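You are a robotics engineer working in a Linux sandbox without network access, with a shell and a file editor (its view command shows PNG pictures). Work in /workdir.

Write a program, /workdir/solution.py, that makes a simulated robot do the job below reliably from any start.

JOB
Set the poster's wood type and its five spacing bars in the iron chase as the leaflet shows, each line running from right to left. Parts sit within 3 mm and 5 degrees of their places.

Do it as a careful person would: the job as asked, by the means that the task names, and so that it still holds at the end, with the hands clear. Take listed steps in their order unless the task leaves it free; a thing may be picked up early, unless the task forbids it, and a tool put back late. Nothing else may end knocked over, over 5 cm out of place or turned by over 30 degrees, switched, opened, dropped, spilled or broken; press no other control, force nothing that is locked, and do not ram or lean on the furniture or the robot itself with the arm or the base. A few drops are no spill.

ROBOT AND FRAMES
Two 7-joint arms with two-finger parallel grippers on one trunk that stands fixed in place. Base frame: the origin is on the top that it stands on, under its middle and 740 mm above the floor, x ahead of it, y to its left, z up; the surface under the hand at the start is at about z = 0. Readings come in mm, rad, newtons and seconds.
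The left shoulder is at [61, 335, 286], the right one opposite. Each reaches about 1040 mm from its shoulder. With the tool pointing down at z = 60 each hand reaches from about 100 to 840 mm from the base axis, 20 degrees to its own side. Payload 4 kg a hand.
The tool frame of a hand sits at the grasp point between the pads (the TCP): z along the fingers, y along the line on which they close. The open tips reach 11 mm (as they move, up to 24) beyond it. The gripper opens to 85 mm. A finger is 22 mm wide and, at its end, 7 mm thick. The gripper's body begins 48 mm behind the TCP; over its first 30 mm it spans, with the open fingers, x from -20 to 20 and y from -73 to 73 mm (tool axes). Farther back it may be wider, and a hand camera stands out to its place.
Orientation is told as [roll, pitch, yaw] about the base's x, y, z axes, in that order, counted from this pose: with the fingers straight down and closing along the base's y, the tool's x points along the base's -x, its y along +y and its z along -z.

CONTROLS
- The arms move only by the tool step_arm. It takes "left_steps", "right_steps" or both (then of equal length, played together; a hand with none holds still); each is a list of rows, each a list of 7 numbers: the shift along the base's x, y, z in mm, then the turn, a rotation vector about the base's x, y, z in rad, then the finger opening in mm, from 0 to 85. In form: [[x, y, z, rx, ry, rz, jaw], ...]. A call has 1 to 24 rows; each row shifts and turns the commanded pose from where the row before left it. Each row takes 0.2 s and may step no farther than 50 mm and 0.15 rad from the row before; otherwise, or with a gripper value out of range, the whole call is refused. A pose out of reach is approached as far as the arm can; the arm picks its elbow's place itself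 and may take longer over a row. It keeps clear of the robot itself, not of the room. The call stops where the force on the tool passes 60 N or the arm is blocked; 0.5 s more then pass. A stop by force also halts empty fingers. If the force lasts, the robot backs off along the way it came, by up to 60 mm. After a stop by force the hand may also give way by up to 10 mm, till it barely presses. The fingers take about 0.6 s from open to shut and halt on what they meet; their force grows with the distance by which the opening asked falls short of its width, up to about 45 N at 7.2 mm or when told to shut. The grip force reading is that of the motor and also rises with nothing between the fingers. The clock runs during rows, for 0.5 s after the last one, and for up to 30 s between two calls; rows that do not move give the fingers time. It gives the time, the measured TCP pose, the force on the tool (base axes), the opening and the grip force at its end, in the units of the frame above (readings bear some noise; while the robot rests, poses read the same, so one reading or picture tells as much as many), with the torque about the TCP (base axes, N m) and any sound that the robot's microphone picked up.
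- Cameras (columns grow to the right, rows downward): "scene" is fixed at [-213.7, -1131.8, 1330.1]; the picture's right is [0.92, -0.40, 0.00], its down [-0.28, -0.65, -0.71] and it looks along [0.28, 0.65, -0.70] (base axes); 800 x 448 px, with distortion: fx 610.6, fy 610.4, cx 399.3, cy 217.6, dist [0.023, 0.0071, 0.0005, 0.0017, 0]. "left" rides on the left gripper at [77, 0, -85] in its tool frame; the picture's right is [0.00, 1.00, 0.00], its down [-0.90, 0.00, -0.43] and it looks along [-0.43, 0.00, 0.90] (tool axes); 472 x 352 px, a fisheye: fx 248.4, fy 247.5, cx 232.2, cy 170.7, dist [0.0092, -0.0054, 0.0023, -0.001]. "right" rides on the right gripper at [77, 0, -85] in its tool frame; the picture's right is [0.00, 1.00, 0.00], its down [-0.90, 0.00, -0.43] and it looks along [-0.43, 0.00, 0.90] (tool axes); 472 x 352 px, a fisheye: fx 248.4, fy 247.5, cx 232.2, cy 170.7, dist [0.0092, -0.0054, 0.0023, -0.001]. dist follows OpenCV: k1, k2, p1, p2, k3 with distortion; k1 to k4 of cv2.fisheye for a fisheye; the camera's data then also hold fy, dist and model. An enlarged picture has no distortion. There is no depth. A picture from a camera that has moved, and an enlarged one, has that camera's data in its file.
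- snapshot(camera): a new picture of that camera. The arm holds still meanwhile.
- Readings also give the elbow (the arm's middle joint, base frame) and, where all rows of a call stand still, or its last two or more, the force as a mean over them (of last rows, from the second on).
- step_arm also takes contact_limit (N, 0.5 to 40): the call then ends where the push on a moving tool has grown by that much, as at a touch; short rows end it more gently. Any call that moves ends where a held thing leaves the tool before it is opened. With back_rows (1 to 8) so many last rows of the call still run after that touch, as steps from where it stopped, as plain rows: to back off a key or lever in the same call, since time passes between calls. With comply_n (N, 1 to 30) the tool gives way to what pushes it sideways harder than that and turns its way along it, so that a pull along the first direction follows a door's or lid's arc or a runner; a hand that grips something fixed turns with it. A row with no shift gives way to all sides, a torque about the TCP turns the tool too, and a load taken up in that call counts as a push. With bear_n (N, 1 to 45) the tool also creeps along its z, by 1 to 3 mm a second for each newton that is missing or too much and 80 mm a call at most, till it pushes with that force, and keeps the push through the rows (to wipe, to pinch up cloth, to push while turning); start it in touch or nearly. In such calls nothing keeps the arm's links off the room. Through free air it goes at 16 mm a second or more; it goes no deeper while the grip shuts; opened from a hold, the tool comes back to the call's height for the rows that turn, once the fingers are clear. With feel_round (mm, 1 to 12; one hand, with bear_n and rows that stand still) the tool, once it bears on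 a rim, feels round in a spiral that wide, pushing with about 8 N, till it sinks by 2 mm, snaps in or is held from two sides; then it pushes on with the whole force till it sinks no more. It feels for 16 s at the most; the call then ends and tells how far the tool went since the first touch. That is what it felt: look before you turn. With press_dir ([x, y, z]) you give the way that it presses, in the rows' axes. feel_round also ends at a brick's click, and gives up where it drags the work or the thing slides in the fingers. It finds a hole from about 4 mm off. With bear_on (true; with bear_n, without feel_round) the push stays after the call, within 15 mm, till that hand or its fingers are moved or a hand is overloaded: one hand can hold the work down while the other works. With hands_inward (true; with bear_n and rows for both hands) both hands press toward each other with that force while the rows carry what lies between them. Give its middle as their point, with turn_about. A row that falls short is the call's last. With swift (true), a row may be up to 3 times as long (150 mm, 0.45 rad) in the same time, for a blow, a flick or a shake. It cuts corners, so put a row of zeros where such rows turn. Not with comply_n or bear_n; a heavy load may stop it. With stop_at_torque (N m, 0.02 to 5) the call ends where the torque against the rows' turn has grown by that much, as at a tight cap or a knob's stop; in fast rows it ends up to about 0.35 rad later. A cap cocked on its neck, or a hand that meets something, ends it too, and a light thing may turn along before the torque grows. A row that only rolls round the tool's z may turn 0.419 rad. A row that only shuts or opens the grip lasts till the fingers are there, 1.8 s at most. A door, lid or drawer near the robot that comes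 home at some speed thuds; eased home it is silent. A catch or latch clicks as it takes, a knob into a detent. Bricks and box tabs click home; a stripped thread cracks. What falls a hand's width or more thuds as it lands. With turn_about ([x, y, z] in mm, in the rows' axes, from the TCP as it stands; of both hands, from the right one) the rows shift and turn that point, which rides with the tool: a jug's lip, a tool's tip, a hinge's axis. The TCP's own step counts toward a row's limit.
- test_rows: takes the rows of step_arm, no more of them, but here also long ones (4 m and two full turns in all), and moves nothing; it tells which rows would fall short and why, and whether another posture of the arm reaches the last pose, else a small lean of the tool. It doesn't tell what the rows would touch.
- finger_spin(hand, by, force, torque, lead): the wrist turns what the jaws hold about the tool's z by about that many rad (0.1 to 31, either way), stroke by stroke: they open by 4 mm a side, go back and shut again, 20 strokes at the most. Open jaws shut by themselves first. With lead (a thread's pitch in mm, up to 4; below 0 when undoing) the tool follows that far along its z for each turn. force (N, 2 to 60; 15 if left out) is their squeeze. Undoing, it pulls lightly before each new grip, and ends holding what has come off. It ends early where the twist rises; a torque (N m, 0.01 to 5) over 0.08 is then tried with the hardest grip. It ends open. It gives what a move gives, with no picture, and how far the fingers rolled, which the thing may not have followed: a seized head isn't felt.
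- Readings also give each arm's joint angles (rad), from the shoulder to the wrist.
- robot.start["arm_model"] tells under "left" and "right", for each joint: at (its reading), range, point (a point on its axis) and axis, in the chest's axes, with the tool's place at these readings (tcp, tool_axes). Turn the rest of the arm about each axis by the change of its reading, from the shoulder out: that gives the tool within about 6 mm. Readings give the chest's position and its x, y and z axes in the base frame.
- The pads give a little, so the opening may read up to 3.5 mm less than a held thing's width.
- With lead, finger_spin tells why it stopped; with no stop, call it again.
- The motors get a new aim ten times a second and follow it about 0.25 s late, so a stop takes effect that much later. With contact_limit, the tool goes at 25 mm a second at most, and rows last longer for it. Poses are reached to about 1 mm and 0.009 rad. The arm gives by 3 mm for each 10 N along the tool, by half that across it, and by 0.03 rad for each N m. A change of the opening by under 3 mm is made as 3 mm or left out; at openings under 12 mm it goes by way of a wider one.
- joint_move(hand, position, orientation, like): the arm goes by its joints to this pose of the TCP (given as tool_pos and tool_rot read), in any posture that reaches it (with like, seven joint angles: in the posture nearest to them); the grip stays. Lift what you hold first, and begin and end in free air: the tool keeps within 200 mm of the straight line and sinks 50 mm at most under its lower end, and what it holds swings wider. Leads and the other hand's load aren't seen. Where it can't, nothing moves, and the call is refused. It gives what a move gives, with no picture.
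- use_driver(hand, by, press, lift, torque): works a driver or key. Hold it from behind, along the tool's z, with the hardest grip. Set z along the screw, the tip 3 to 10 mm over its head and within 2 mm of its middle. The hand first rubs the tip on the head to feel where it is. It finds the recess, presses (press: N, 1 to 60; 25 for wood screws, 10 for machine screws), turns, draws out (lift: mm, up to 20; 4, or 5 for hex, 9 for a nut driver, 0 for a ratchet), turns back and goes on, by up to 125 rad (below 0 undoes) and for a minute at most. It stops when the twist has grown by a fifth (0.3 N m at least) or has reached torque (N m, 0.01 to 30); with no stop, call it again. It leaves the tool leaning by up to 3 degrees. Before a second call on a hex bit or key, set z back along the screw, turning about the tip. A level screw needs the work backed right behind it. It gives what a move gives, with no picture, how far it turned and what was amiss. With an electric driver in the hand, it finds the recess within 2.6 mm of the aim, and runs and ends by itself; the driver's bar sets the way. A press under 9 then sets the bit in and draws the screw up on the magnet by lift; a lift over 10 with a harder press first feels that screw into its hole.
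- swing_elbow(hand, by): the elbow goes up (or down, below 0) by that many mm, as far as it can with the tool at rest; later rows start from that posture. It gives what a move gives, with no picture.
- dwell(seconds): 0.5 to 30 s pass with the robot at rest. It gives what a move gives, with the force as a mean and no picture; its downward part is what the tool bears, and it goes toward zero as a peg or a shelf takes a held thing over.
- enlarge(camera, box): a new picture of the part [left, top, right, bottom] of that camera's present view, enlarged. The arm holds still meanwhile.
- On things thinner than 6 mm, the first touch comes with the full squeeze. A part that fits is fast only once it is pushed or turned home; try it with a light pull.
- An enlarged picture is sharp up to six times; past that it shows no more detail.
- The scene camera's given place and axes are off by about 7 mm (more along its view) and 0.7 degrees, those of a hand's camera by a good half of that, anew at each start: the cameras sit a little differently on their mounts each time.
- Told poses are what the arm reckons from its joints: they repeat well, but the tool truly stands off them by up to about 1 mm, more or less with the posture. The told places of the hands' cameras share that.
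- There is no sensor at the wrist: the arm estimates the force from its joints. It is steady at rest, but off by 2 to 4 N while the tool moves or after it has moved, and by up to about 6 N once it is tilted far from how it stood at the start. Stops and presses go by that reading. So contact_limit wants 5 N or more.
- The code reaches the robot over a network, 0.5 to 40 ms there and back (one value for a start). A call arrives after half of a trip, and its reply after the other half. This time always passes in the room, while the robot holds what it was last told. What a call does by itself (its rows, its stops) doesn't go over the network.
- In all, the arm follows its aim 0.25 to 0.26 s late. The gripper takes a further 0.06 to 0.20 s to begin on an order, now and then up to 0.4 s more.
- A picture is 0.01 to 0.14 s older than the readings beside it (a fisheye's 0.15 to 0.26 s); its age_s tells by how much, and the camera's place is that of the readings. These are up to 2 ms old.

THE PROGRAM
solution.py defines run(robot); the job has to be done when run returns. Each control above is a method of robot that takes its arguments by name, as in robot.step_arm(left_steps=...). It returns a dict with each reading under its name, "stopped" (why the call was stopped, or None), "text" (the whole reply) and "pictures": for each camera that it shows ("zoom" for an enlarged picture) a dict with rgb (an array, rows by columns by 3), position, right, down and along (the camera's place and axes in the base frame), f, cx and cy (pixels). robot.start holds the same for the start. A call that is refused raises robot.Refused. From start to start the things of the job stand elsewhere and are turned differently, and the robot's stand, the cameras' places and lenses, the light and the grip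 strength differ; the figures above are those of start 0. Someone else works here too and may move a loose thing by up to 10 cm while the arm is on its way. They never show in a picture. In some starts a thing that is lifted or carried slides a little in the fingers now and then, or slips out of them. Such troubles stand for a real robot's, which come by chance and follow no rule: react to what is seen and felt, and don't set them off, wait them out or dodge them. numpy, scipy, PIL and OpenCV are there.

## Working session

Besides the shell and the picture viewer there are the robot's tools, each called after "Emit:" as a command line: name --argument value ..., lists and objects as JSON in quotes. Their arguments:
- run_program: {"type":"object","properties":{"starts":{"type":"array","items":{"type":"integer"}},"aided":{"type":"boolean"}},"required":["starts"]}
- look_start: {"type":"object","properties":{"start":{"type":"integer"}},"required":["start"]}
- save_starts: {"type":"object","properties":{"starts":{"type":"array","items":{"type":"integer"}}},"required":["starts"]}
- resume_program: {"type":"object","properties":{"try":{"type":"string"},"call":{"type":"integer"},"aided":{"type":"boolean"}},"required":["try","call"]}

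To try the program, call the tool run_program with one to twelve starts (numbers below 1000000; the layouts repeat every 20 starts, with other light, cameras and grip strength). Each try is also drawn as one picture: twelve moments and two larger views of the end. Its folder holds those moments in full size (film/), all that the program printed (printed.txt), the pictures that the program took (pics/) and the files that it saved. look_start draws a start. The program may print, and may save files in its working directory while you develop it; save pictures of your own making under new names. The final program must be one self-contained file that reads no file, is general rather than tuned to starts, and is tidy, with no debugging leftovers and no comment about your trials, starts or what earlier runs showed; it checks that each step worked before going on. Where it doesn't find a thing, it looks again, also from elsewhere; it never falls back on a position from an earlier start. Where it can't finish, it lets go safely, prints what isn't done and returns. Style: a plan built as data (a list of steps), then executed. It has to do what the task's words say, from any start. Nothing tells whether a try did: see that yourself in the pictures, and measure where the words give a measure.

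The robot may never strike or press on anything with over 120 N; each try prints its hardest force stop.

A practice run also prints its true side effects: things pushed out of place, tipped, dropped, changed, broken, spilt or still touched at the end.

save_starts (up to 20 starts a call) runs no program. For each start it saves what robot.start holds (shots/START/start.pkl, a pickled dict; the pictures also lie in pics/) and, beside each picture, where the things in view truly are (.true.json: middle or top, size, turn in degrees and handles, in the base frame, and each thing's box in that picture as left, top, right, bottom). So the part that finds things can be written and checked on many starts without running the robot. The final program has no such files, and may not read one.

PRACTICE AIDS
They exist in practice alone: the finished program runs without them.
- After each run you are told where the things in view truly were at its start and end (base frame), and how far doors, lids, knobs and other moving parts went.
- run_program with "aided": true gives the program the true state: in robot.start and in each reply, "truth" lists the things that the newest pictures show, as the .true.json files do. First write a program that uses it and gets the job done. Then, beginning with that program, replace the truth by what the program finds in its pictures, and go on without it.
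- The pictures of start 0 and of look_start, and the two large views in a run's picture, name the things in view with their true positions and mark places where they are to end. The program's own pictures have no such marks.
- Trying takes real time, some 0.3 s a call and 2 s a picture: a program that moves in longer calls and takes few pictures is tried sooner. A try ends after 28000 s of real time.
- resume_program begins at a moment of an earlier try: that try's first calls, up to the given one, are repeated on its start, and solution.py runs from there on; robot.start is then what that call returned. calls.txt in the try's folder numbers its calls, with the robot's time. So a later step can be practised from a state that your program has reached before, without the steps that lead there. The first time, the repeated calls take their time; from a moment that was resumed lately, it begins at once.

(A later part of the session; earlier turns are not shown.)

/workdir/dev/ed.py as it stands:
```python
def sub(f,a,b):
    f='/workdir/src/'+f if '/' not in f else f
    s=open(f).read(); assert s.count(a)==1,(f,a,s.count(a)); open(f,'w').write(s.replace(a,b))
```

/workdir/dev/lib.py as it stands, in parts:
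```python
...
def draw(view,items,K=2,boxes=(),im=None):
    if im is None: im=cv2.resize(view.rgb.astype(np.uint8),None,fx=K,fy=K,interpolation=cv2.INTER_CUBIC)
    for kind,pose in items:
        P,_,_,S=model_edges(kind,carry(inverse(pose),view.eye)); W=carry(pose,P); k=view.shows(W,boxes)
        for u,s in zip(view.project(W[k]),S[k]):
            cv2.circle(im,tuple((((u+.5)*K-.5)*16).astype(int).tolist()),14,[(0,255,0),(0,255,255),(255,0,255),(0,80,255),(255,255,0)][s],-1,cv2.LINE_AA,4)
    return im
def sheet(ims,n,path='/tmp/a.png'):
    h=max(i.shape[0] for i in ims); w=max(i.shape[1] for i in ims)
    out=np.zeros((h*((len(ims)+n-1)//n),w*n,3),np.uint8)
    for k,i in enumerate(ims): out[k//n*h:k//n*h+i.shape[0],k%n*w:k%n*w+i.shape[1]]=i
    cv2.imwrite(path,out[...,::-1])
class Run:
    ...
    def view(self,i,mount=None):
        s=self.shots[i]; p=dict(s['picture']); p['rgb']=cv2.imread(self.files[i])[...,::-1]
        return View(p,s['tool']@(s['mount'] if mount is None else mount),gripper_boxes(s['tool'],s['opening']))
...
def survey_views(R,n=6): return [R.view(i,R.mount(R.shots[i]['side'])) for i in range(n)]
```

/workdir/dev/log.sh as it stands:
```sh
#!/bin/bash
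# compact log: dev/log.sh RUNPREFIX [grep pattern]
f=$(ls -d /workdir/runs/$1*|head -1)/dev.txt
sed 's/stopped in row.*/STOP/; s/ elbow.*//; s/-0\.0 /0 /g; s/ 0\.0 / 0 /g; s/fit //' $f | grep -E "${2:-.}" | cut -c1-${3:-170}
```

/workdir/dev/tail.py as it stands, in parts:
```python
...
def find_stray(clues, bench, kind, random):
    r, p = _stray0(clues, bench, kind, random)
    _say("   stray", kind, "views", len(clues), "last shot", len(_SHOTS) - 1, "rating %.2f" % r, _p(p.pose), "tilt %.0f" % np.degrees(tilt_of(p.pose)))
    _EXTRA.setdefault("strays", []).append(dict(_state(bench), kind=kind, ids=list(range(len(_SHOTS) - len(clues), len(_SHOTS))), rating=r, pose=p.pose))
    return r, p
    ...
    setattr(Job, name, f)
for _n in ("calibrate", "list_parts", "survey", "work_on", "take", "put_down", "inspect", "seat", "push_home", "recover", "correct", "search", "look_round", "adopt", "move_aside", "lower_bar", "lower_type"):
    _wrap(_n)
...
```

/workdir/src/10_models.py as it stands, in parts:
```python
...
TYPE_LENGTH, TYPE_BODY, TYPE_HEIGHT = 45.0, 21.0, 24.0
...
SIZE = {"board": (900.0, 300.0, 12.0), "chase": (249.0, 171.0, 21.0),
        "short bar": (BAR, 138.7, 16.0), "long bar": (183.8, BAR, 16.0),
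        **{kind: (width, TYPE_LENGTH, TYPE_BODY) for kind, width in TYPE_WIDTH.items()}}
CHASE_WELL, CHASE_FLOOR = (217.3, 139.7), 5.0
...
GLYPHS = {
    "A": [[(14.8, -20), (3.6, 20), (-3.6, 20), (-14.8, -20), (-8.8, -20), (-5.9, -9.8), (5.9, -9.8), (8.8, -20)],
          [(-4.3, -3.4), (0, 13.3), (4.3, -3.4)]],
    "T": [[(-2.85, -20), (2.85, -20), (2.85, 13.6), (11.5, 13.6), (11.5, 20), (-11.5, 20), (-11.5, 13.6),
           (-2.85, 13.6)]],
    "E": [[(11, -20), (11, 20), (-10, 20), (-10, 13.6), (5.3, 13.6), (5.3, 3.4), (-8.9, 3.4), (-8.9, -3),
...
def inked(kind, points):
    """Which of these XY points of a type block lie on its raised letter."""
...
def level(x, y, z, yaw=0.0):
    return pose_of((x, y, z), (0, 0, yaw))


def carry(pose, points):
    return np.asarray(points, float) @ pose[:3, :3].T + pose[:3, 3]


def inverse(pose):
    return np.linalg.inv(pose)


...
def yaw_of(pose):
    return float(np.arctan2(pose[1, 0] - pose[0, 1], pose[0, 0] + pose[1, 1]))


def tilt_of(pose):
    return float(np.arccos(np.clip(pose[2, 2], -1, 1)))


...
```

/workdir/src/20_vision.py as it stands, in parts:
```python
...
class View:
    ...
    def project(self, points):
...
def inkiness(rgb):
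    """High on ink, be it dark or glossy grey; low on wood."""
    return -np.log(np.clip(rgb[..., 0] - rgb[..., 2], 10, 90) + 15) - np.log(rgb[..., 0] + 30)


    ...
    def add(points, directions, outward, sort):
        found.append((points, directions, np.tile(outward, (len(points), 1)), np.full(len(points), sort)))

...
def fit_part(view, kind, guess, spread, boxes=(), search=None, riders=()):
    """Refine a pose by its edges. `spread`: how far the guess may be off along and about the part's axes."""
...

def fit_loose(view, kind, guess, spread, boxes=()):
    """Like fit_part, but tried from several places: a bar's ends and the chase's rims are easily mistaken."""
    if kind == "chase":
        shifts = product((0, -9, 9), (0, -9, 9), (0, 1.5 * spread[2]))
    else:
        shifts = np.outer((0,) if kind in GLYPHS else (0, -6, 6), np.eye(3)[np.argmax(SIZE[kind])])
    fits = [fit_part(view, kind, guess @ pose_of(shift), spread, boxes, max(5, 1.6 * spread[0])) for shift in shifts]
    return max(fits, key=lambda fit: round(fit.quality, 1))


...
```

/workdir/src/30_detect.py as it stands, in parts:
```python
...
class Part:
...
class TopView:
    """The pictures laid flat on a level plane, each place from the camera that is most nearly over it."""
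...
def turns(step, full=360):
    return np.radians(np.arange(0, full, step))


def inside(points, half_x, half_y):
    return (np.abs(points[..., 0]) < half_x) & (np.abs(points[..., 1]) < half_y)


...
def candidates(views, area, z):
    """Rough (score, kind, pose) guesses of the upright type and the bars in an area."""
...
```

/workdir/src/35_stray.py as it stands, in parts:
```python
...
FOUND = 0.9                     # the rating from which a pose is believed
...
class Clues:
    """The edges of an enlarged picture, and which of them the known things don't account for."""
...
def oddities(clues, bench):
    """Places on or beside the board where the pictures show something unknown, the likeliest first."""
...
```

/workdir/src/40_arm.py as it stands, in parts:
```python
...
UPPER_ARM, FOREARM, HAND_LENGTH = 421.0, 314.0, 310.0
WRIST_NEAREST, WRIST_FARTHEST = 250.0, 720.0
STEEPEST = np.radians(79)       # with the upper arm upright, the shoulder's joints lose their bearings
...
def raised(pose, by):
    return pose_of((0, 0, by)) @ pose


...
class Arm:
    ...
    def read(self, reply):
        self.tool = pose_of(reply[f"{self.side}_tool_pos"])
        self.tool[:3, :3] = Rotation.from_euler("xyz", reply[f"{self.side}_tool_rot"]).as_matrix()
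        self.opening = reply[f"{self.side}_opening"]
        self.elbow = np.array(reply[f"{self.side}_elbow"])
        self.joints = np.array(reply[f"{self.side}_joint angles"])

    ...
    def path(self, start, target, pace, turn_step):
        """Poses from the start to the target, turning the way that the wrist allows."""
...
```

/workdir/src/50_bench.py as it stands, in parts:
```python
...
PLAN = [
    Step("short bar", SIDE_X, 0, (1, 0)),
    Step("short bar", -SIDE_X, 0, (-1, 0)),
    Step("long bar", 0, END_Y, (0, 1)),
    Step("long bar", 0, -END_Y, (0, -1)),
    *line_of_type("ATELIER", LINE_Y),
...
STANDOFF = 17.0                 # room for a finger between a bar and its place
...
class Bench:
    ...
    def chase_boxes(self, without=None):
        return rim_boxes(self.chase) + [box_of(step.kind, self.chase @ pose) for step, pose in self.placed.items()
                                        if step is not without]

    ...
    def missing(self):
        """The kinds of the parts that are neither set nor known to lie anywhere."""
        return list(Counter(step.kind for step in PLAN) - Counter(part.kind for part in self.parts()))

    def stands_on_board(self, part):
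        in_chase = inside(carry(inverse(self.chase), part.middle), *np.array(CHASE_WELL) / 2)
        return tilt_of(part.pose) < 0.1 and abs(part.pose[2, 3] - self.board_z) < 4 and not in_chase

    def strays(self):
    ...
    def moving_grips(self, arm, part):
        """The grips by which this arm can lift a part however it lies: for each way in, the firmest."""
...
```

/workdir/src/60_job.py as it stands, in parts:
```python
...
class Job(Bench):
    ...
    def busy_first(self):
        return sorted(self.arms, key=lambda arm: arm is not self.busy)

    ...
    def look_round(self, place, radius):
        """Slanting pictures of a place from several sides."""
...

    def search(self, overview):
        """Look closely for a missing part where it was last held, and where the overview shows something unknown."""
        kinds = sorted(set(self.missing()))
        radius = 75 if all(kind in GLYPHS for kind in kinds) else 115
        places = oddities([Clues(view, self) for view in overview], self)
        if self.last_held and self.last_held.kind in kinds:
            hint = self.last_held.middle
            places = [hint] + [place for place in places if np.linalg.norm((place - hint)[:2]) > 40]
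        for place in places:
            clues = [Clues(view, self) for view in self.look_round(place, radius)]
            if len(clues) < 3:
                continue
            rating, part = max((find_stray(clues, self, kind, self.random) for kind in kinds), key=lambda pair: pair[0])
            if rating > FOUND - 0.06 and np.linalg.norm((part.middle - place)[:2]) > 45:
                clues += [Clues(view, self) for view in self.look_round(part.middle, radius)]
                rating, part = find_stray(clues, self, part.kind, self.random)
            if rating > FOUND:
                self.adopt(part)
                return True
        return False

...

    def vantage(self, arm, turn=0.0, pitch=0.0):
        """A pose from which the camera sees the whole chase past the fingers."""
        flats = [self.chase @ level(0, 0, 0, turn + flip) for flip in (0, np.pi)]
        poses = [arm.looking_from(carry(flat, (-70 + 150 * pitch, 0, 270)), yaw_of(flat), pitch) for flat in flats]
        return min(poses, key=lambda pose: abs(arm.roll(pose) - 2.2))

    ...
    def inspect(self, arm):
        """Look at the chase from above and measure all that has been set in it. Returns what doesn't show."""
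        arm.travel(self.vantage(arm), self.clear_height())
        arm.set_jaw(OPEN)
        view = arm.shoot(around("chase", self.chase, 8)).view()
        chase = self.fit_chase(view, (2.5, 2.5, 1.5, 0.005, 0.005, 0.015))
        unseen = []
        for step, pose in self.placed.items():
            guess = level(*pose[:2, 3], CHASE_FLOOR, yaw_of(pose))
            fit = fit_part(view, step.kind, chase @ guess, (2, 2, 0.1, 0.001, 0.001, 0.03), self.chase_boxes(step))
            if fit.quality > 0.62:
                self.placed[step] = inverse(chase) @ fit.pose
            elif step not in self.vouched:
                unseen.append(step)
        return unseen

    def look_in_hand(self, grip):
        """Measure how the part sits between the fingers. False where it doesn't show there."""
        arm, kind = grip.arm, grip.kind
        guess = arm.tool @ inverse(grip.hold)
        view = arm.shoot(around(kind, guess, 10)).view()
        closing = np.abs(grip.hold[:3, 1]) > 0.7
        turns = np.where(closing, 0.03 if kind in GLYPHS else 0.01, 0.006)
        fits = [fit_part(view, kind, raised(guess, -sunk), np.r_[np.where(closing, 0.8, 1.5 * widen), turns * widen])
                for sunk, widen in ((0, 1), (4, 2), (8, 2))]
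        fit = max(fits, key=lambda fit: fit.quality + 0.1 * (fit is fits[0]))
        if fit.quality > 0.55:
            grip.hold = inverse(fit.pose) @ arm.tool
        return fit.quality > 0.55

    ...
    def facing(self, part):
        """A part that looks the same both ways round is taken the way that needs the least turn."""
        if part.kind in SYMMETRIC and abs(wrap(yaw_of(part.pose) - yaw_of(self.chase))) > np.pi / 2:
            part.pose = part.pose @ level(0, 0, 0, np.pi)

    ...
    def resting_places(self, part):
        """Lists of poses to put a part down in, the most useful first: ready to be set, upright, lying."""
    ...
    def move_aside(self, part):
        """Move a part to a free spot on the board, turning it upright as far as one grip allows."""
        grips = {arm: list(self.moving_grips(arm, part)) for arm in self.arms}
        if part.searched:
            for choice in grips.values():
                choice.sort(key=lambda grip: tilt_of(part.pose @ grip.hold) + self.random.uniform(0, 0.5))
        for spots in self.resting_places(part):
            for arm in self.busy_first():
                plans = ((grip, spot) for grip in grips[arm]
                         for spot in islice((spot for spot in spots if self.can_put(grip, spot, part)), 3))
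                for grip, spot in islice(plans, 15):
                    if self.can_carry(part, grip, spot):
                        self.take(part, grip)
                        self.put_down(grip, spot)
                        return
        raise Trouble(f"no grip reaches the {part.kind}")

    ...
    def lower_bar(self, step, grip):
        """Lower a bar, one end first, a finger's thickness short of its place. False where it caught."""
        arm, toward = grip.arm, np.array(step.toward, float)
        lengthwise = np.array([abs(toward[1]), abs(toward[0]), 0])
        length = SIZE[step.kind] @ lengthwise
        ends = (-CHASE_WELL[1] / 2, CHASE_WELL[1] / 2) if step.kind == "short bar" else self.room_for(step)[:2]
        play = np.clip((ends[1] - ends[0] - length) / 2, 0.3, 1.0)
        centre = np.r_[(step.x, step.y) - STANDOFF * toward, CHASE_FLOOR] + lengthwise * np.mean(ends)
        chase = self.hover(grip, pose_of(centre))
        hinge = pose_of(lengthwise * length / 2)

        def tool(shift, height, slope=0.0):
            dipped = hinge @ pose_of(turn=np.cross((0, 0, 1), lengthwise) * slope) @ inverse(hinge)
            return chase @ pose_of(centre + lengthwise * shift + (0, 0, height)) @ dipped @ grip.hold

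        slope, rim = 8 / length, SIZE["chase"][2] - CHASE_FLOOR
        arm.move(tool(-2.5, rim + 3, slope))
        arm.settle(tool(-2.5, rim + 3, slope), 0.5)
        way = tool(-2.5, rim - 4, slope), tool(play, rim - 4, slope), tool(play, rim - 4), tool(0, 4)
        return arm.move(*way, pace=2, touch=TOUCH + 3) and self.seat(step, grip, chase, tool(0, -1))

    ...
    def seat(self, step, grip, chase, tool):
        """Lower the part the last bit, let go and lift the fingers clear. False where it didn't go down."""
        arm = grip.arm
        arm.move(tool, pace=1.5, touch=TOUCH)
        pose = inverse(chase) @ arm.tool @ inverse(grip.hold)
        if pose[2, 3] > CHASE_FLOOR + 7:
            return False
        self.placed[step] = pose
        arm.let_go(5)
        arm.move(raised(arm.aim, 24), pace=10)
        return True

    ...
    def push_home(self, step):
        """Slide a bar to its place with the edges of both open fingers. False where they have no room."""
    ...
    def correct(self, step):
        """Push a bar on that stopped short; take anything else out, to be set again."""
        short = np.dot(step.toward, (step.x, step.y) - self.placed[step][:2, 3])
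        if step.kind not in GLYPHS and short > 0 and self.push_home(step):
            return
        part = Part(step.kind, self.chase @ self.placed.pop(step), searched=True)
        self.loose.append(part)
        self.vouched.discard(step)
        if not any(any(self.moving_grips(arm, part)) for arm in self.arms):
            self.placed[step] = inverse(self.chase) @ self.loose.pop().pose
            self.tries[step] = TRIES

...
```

```bash
cd /workdir && cat > /tmp/d.py <<'EOF'
exec(open('/workdir/dev/lib.py').read())
ims=[]
for run,ids in (('034_start18',(106,113)),('034_start22',(113,120))):
    R=Run(run)
    for i in ids:
        f=[f for f in R.fits if f['shot']==i and f['kind']=='I'][0]; v=R.view(i); v.pose=f['cam']
        K=4; im=draw(v,[(f['kind'],f['pose'])],K,f['boxes']); u=(v.project(carry(f['pose'],(0,0,20)))*K).astype(int)
        ims.append(im[max(u[1]-200,0):u[1]+200,max(u[0]-200,0):u[0]+200])
sheet(ims,4)
EOF
python3 /tmp/d.py; head -c 300 runs/034_start24/calls.txt; grep -n "" runs/034_start24/calls.txt | awk -F: '$1>=640 && $1<=660' | cut -c1-120; dev/log.sh 034_start32 . 140 | grep -B4 "TROUBLE take the fingers didn"; dev/log.sh 034_start32 . 140 | grep -A2 "take E\[288"; dev/log.sh 033_start1[0] "take [RE!]" 100
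```

```text
1 3.9 s step_arm
2 7.2 s step_arm
3 8.7 s swing_elbow
4 12.6 s step_arm
5 14.5 s step_arm
6 14.5 s enlarge
7 16.4 s step_arm
8 16.5 s enlarge
9 18.4 s step_arm
10 18.4 s enlarge
11 21.1 s step_arm
12 24.4 s step_arm
13 27.7 s step_arm
14 29.7 s step_arm
15 29.7 s enlarge
16 31.6 s step_arm
17 31.6 s640:640 1013.1 s step_arm
641:641 1013.8 s step_arm
642:642 1014.5 s step_arm
643:643 1015.2 s step_arm
644:644 1015.9 s step_arm
645:645 1017.8 s step_arm
646:646 1018.7 s step_arm
647:647 1019.6 s step_arm
648:648 1020.8 s step_arm
649:649 1021.9 s step_arm
650:650 1023.6 s step_arm
651:651 1024.9 s step_arm
652:652 1024.9 s enlarge
653:653 1026.5 s test_rows
654:654 1029.2 s step_arm
655:655 1029.2 s enlarge
656:656 1030.0 s step_arm
657:657 1031.1 s step_arm
658:658 1032.2 s step_arm
659:659 1034.1 s step_arm
660:660 1034.8 s step_arm
    search -> True cpu 6.1
t=612 c=325 work_on E at (18, 31)
t=612 c=325 move_aside E[287.9 120.3 18.5 | -0.6 1.2 -86.7]
t=612 c=325 take E[287.9 120.3 18.5 | -0.6 1.2 -86.7] right[-0.2 0 39.4 | 0.7 0 -180.0]
   TROUBLE take the fingers didn't close on the E as planned
--
    search -> True cpu 5.8
t=705 c=362 work_on E at (18, 31)
t=705 c=362 move_aside E[288.6 120.4 18.1 | -1.5 -0.5 -88.1]
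t=705 c=362 take E[288.6 120.4 18.1 | -1.5 -0.5 -88.1] right[0.6 0 39.4 | 0 1.3 0.0]
   TROUBLE take the fingers didn't close on the E as planned
t=705 c=362 take E[288.6 120.4 18.1 | -1.5 -0.5 -88.1] right[0.6 0 39.4 | 0 1.3 0.0]
   TROUBLE take the fingers didn't close on the E as planned
   TROUBLE move_aside the fingers didn't close on the E as planned
--
t=794 c=398 take E[288.7 120.4 19.1 | -2.7 -2.6 -88.4] right[6.0 0 39.0 | 0 12.0 0.0]
t=813 c=403 put_down right[5.8 -0.4 39.6 | -0.1 11.8 -0.2] [300.0 -80.0 11.9 | 0 0 -90.2]
   send 405 right [299.7 -85.7 53.6 | 9.4 9.3 -90.1] F [-1.2 -1.2  1.7] open 44.7 STOP
t=382 c=226 take E[328.7 363.6 11.7 | 0 0 -90.1] left[0.0 0 34.4 | 0 0.0 0.0]
   take E shot 54 q0.99 [1.4 -1.6 0.4 | 0 -0.1 -0.1]
t=472 c=295 take E[404.3 -217.5 12.2 | 0 0 -89.9] right[0.0 0 34.4 | 0 0.0 0.0]
   take E shot 69 q0.97 [0.4 0 0.2 | 0 -0.1 0.0]
t=497 c=317 take R[326.7 -353.5 12.0 | 0 0.0 -90.1] right[0.0 0 34.4 | 0 0.0 0.0]
   take R shot 74 q0.99 [0.5 0.2 0.3 | 0 0 0.3]
t=706 c=452 take E[250.4 431.3 12.4 | 0 0.0 -90.3] left[-6.9 0 29.8 | 13.5 0 -179.5]
   take E shot 101 q0.98 [-0.1 0.1 0.1 | 0 0.1 0.1]
t=730 c=464 take E[320.0 -140.0 12.4 | 0 0 -90.1] left[0.0 0 34.4 | 0 0.0 0.0]
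   take E shot 103 q1.00 [0.9 0.1 0.1 | 0 -0.1 -0.1]
t=760 c=487 take R[251.7 363.6 11.8 | 0 0 -90.4] left[0.0 3.2 31.6 | -6.8 -6.8 -89.8]
   take R shot 108 q0.97 [0.7 -1.5 0.5 | 0 0 0.3]
t=792 c=501 take R[320.0 -140.0 12.2 | 0 0 -90.2] right[0.0 0 34.4 | 0 0.0 0.0]
   take R shot 110 q0.98 [0.6 0.7 0.4 | 0 0.0 0.3]
t=841 c=543 take ![404.4 430.6 12.1 | 0 0.0 -90.2] right[8.9 0 29.0 | 0 25.8 0.0]
   take ! shot 120 q0.99 [-0.3 0 1.0 | 0 0.1 0.3]
t=865 c=554 take ![300.0 -280.0 11.9 | 0 0.0 -89.8] right[-6.7 0 34.4 | 0 0.0 0.0]
   take ! shot 122 q0.98 [0 -0.3 -0.3 | 0 0.0 0.0]
```

View /tmp/a.png

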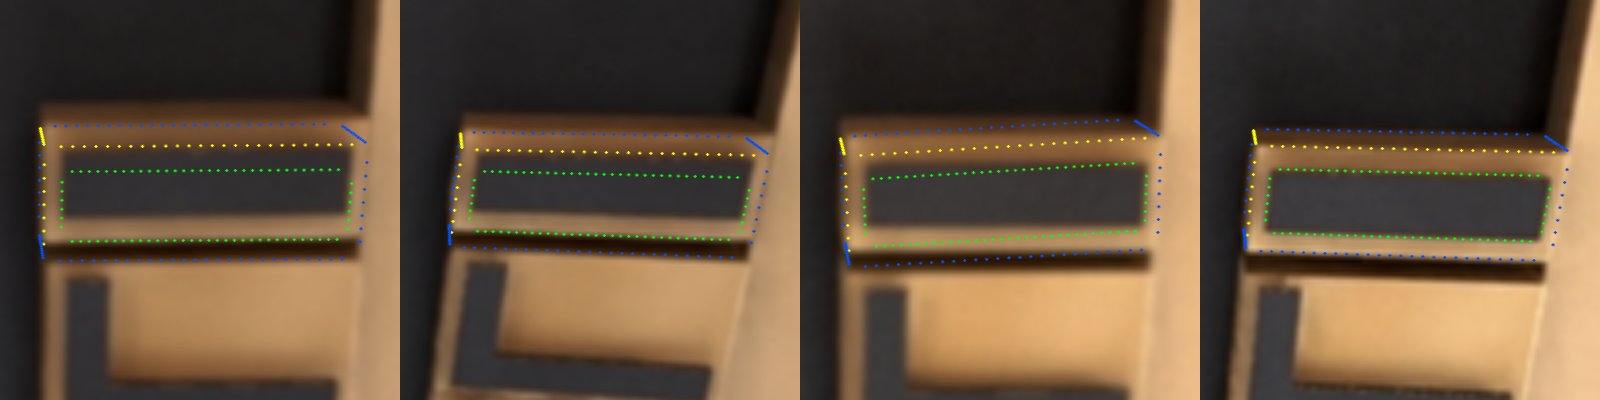

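```bash
cd /workdir && cat > /tmp/e.py <<'EOF'
import sys; sys.path.insert(0,'/workdir/dev')
from ed import sub
f='/workdir/src/20_vision.py'
sub(f,'''def fit_loose(view, kind''','''def best_of(fits):
    """The first fit, unless another is clearly better."""
    return max(fits, key=lambda fit: fit.quality + 0.15 * (fit is fits[0]))


def fit_loose(view, kind''')
f='/workdir/src/40_arm.py'
sub(f,"WRIST_NEAREST, WRIST_FARTHEST = 250.0, 720.0","WRIST_NEAREST, WRIST_FARTHEST = 250.0, 708.0")
f='/workdir/src/50_bench.py'
sub(f,'''    def stands_on_board(self, part):
        in_chase = inside(carry(inverse(self.chase), part.middle), *np.array(CHASE_WELL) / 2)
        return tilt_of(part.pose) < 0.1 and abs(part.pose[2, 3] - self.board_z) < 4 and not in_chase
''','''    def over_chase(self, part):
        return inside(carry(inverse(self.chase), part.middle), *np.array(CHASE_WELL) / 2)

    def stands_on_board(self, part):
        return tilt_of(part.pose) < 0.1 and abs(part.pose[2, 3] - self.board_z) < 4 and not self.over_chase(part)

    def stands_in_chase(self, part):
        return tilt_of(part.pose) < 0.08 and part.pose[2, 3] < self.board_z + CHASE_FLOOR + 2.5 and self.over_chase(part)
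''')
f='/workdir/src/60_job.py'
s=open(f).read()
a=s.index("    def search(self, overview):")
b=s.index("    def vantage(self")
s=s[:a]+'''    def examine(self, place, kinds):
        """The part of one of these kinds that close views show about a place, however it lies, or None."""
        radius = 75 if all(kind in GLYPHS for kind in kinds) else 115
        clues = [Clues(view, self) for view in self.look_round(place, radius)]
        if len(clues) < 3:
            return None
        rating, part = max((find_stray(clues, self, kind, self.random) for kind in kinds), key=lambda pair: pair[0])
        if rating > FOUND - 0.06 and np.linalg.norm((part.middle - place)[:2]) > 45:
            clues += [Clues(view, self) for view in self.look_round(part.middle, radius)]
            rating, part = find_stray(clues, self, part.kind, self.random)
        self.facing(part)
        if self.stands_in_chase(part):
            part.pose = level(*part.pose[:2, 3], self.board_z + CHASE_FLOOR, yaw_of(part.pose))
        return part if rating > FOUND else None

    def search(self, overview):
        """Look closely for a missing part where it was last held, and where the overview shows something unknown."""
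        kinds = sorted(set(self.missing()))
        places = oddities([Clues(view, self) for view in overview], self)
        if self.last_held and self.last_held.kind in kinds:
            hint = self.last_held.middle
            places = [hint] + [place for place in places if np.linalg.norm((place - hint)[:2]) > 40]
        for place in places:
            if part := self.examine(place, kinds):
                self.adopt(part)
                return True
        return False

    def adopt(self, part):
        """Take note of a found part: as set, where it stands at the next free place for it, else as loose."""
        step = next(step for step in PLAN if step.kind == part.kind and step not in self.placed)
        pose = inverse(self.chase) @ part.pose
        near = np.linalg.norm(pose[:2, 3] - (step.x, step.y)) < (3 if part.kind in GLYPHS else STANDOFF + 6)
        if near and self.stands_in_chase(part) and abs(yaw_of(pose)) < 0.08:
            self.placed[step] = pose
            self.vouched.add(step)
        else:
            self.loose.append(part)

'''+s[b:]
open(f,'w').write(s)
sub(f,'''            guess = level(*pose[:2, 3], CHASE_FLOOR, yaw_of(pose))
            fit = fit_part(view, step.kind, chase @ guess, (2, 2, 0.1, 0.001, 0.001, 0.03), self.chase_boxes(step))
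''','''            fit = best_of([fit_part(view, step.kind, chase @ level(pose[0, 3] + shift, pose[1, 3], CHASE_FLOOR, yaw_of(pose)),
                                    (2, 2, 0.1, 0.001, 0.001, 0.03), self.chase_boxes(step))
                           for shift in ((0, -3, 3) if step.kind in GLYPHS else (0,))])
''')
sub(f,'''        turns = np.where(closing, 0.03 if kind in GLYPHS else 0.01, 0.006)
        fits = [fit_part(view, kind, raised(guess, -sunk), np.r_[np.where(closing, 0.8, 1.5 * widen), turns * widen])
                for sunk, widen in ((0, 1), (4, 2), (8, 2))]
        fit = max(fits, key=lambda fit: fit.quality + 0.1 * (fit is fits[0]))
''','''        # A block may sink in the fingers as it is carried. How low a bar hangs, the picture can't tell.
        shifts, turn = ((1.5, 1.5, 1.5), 0.03) if kind in GLYPHS else ((1.5, 1.5, 0.3), 0.01)
        slides = ((0, 1), (4, 2), (8, 2)) if kind in GLYPHS and arm.holding else ((0, 1),)
        fit = best_of([fit_part(view, kind, raised(guess, -sunk), np.r_[np.where(closing, 0.8, np.multiply(shifts, widen)),
                                                                        np.where(closing, turn, 0.006) * widen])
                       for sunk, widen in slides])
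''')
sub(f,'''tool(play, rim - 4), tool(0, 4)''','''tool(play, rim - 4), tool(0, 8)''')
sub(f,'''        if pose[2, 3] > CHASE_FLOOR + 7:''','''        if pose[2, 3] > CHASE_FLOOR + (7 if step.kind in GLYPHS else 5):''')
sub(f,'''        if step.kind not in GLYPHS and short > 0 and self.push_home(step):
            return
        part = Part(step.kind, self.chase @ self.placed.pop(step), searched=True)
        self.loose.append(part)
''','''        if step.kind not in GLYPHS and short > 1.5 and self.push_home(step):
            return
        part = Part(step.kind, self.chase @ self.placed.pop(step), searched=True)
        if step not in self.vouched:
            self.last_held = part
            part = self.examine(part.middle, [step.kind]) or part
        self.loose.append(part)
''')
sub(f,'''        grips = {arm: list(self.moving_grips(arm, part)) for arm in self.arms}
        if part.searched:
            for choice in grips.values():
                choice.sort(key=lambda grip: tilt_of(part.pose @ grip.hold) + self.random.uniform(0, 0.5))
        for spots in self.resting_places(part):
            for arm in self.busy_first():
                plans = ((grip, spot) for grip in grips[arm]
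''','''        def cost(grip):
            variety = self.random.uniform(0, 0.5) if part.searched else 0
            return round(tilt_of(part.pose @ grip.hold), 1) + 0.2 * (grip.arm is not self.busy) + variety

        choices = [sorted(self.moving_grips(arm, part), key=cost) for arm in self.arms]
        choices = sorted(filter(None, choices), key=lambda grips: cost(grips[0]))
        for spots in self.resting_places(part):
            for grips in choices:
                plans = ((grip, spot) for grip in grips
''')
EOF
python3 /tmp/e.py; sed -i 's/"look_round", "adopt"/"look_round", "examine", "adopt"/' dev/tail.py
cat > /tmp/d.py <<'EOF'
exec(open('/workdir/dev/lib.py').read())
for s in sys.argv[1:]:
    R=Run(s); o=[]; seen=set(); d=[]; z0=None
    for f in R.fits:
        if f['who']=='look_in_hand' and f['shot'] not in seen and len(f['kind'])>1:
            seen.add(f['shot']); v=R.view(f['shot']); v.pose=f['cam']; sp=np.array(f['spread']); sp[2]=.3
            tool=R.shots[f['shot']]['tool']; guess=raised(f['guess'],(tool[2,3]-f['guess'][2,3])-29.3)
            g=fit_part(v,f['kind'],guess,sp)
            o.append('%.2f%s'%(g.quality,f['kind'][0])); d.append(round(float(np.abs(g.pose-f['pose'])[:2,3].max()),1))
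    print(s,sorted(o)[:3],sorted(d)[-2:],flush=True)
EOF
(python3 /tmp/d.py 033_start1{0,1,2,3,4,5,6,7} >/tmp/d1.txt &); python3 /tmp/d.py 034_start{18,19,22,24,29,32,34,35}; sleep 3; cat /tmp/d1.txt
(python3 dev/detstat.py /tmp/s1.pkl 034_start32 034_start18 034_start19 >/tmp/d1.txt &) ; python3 dev/detstat.py /tmp/s2.pkl 034_start34 034_start22 034_start29; sleep 8
python3 - <<'EOF'
import pickle
D=pickle.load(open('/tmp/s1.pkl','rb'))+pickle.load(open('/tmp/s2.pkl','rb'))
f=lambda d:'%s %s r%d top%.2f like%.2f q%.2f sh%.2f (%.0f,%.0f) %d'%(d['run'],d['kind'],d['rank'],d['top'],d['like'],d['q'],d['shown'],*d['pose'][:2,3],d['true'])
for d in D:
    if d['kind'] in '!I' and abs(d['pose'][0,3]-404)<8 and abs(d['pose'][1,3]-432)<10 and d['rank']==0: print(f(d))
EOF
dev/log.sh 034_start32 "parts" 400 | head -1
```

```text
034_start18 ['0.83s', '0.86s', '0.92s'] [0.2, 0.3]
034_start19 ['0.00s', '0.85s', '0.87s'] [0.3, 0.3]
034_start22 ['0.59s', '0.80s', '0.82l'] [0.2, 0.6]
034_start24 ['0.95l', '0.97l', '0.98l'] [0.3, 0.3]
034_start29 ['0.86s', '0.90s', '0.91s'] [0.3, 0.4]
034_start32 ['0.94s', '0.95l', '0.97s'] [0.2, 0.3]
034_start34 ['0.92s', '0.97l', '1.00l'] [0.2, 0.2]
034_start35 ['0.45l', '0.58l', '0.85s'] [0.4, 0.4]
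033_start10 ['0.96s', '0.97s', '0.98l'] [0.2, 0.2]
033_start11 ['0.71l', '0.84l', '0.90l'] [0.4, 0.4]
033_start12 ['0.86s', '0.97l', '1.00l'] [0.1, 0.2]
033_start13 ['0.82s', '0.95s', '0.98l'] [0.3, 0.3]
033_start14 ['0.95s', '0.97l', '0.97s'] [0.2, 0.3]
033_start15 ['0.95s', '0.98l', '0.98l'] [0.2, 0.3]
033_start16 ['0.86l', '0.87s', '0.94l'] [0.2, 0.2]
033_start17 ['0.67l', '0.75l', '0.78l'] [0.4, 0.6]
034_start18 I r0 top0.60 like0.60 q0.66 sh1.00 (404,432) 0
034_start18 ! r0 top0.80 like0.87 q1.00 sh1.00 (404,431) 1
034_start19 I r0 top0.69 like0.65 q0.64 sh1.00 (404,431) 0
034_start19 ! r0 top0.79 like0.82 q0.85 sh1.00 (404,430) 1
034_start22 I r0 top0.74 like0.68 q0.61 sh1.00 (405,432) 0
034_start22 ! r0 top0.79 like0.86 q1.00 sh1.00 (404,431) 1
034_start29 I r0 top0.64 like0.54 q0.70 sh1.00 (405,432) 0
034_start29 ! r0 top0.79 like0.85 q1.00 sh1.00 (404,431) 1
   parts 18 missing ['!'] O(326,-214,12,90) short bar(283,-149,12,90) L(248,-214,12,-91) E(328,365,12,-90) short bar(286,299,12,90) T(328,433,11,-90) A(248,-282,13,-91) R(324,-351,13,-91) T(325,-283,12,-90) E(251,434,12,-90) I(402,-283,12,90) U(405,365,12,-90) V(247,-350,12,-90) E(403,-215,12,-90) R(251,366,12,-90) long bar(433,129,12,90) long bar(385,130,12,90) long bar(178,-269,12,90)
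```

```bash
cd /workdir && cat > /tmp/d.py <<'EOF'
exec(open('/workdir/dev/lib.py').read())
ims=[]
for s in ('034_start32','034_start34'):
    R=Run(s); views=survey_views(R)
    top=TopView(views,(360,450,390,480),35,2); ims.append(cv2.resize(top.rgb.astype(np.uint8),None,fx=6,fy=6,interpolation=cv2.INTER_NEAREST))
    for k in '!I':
        half = (max(SIZE[k][0] / 2 + 1, 10), TYPE_LENGTH / 2 + 2)
        print(s,k,top.search(inkiness(top.rgb), lambda p: inked(k, p), half, turns(7.5), 0.2, 0.3)[:2])
    C=candidates(views,(125,485,-452,508),12); print([(round(c[0],2),c[2][:2,3].round().tolist()) for c in C if c[1]=='!'][::6],sum(c[1]=='!' for c in C))
for s,n in (('034_start19','short bar'),('034_start35','long bar')):
    R=Run(s)
    for f in R.fits:
        if f['who']=='look_in_hand' and f['kind']==n and f['spread'][2]<2: print(s,f['shot'],'%.2f'%f['q'],'%.1f'%(R.shots[f['shot']]['tool'][2,3]-f['pose'][2,3]),end='; ')
    print()
sheet(ims,2)
EOF
python3 /tmp/d.py
```

```text
034_start32 ! [(0.6491063237190247, np.int64(422), np.int64(478), 4.71238899230957), (0.6265217065811157, np.int64(430), np.int64(478), 4.71238899230957)]
034_start32 I [(0.5640809535980225, np.int64(420), np.int64(478), 1.5707963705062866), (0.5427202582359314, np.int64(430), np.int64(478), 1.5707963705062866)]
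[(0.8, [403.0, -284.0]), (0.72, [419.0, 108.0]), (0.7, [247.0, -354.0]), (0.69, [247.0, -222.0]), (0.68, [303.0, 286.0]), (0.66, [483.0, -140.0]), (0.66, [373.0, 64.0])] 40
034_start34 ! [(0.7988632917404175, np.int64(362), np.int64(478), 4.71238899230957), (0.7963358163833618, np.int64(374), np.int64(478), 1.5707963705062866)]
034_start34 I [(0.7953380346298218, np.int64(360), np.int64(478), 1.5707963705062866), (0.7942461967468262, np.int64(376), np.int64(478), 1.5707963705062866)]
[(0.87, [405.0, -286.0]), (0.74, [261.0, 284.0]), (0.7, [407.0, 354.0]), (0.69, [421.0, 124.0]), (0.67, [421.0, 106.0]), (0.66, [327.0, -364.0]), (0.64, [375.0, 170.0])] 40
034_start19 17 0.96 29.6; 034_start19 18 1.00 29.5; 034_start19 37 0.87 28.9; 034_start19 38 0.90 30.7; 034_start19 42 0.91 28.9; 034_start19 43 1.00 29.5; 
034_start35 28 0.88 28.7; 034_start35 29 0.94 27.4; 034_start35 31 0.55 28.6; 034_start35 35 0.88 28.9; 034_start35 36 1.00 27.6; 034_start35 113 0.99 29.2; 034_start35 114 0.87 27.9; 034_start35 116 0.56 27.0; 
```

```bash
cd /workdir && ls && cat build.sh && wc -l src/*.py && ls dev
```

```text
build.sh
dev
pics
runs
shots
solution.py
src
start0
#!/bin/bash
# ./build.sh [dev]
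cd /workdir; cat src/*.py > solution.py; [ "$1" = dev ] && cat dev/tail.py >> solution.py; python3 -c "import ast;ast.parse(open('solution.py').read())"; wc -l solution.py
  160 src/10_models.py
  257 src/20_vision.py
  150 src/30_detect.py
  250 src/35_stray.py
  270 src/40_arm.py
  215 src/50_bench.py
  563 src/60_job.py
 1865 total
bars.py
cal0.py
cal2_left.pkl
cal2_right.pkl
det.py
detstat.py
drop.py
ed.py
exp_drop.py
glyph_raw.pkl
glyphs.py
hand.py
lib.py
like.py
log.sh
meas.py
mk.sh
refit.py
slips.py
state.py
stray.py
tail.py
```

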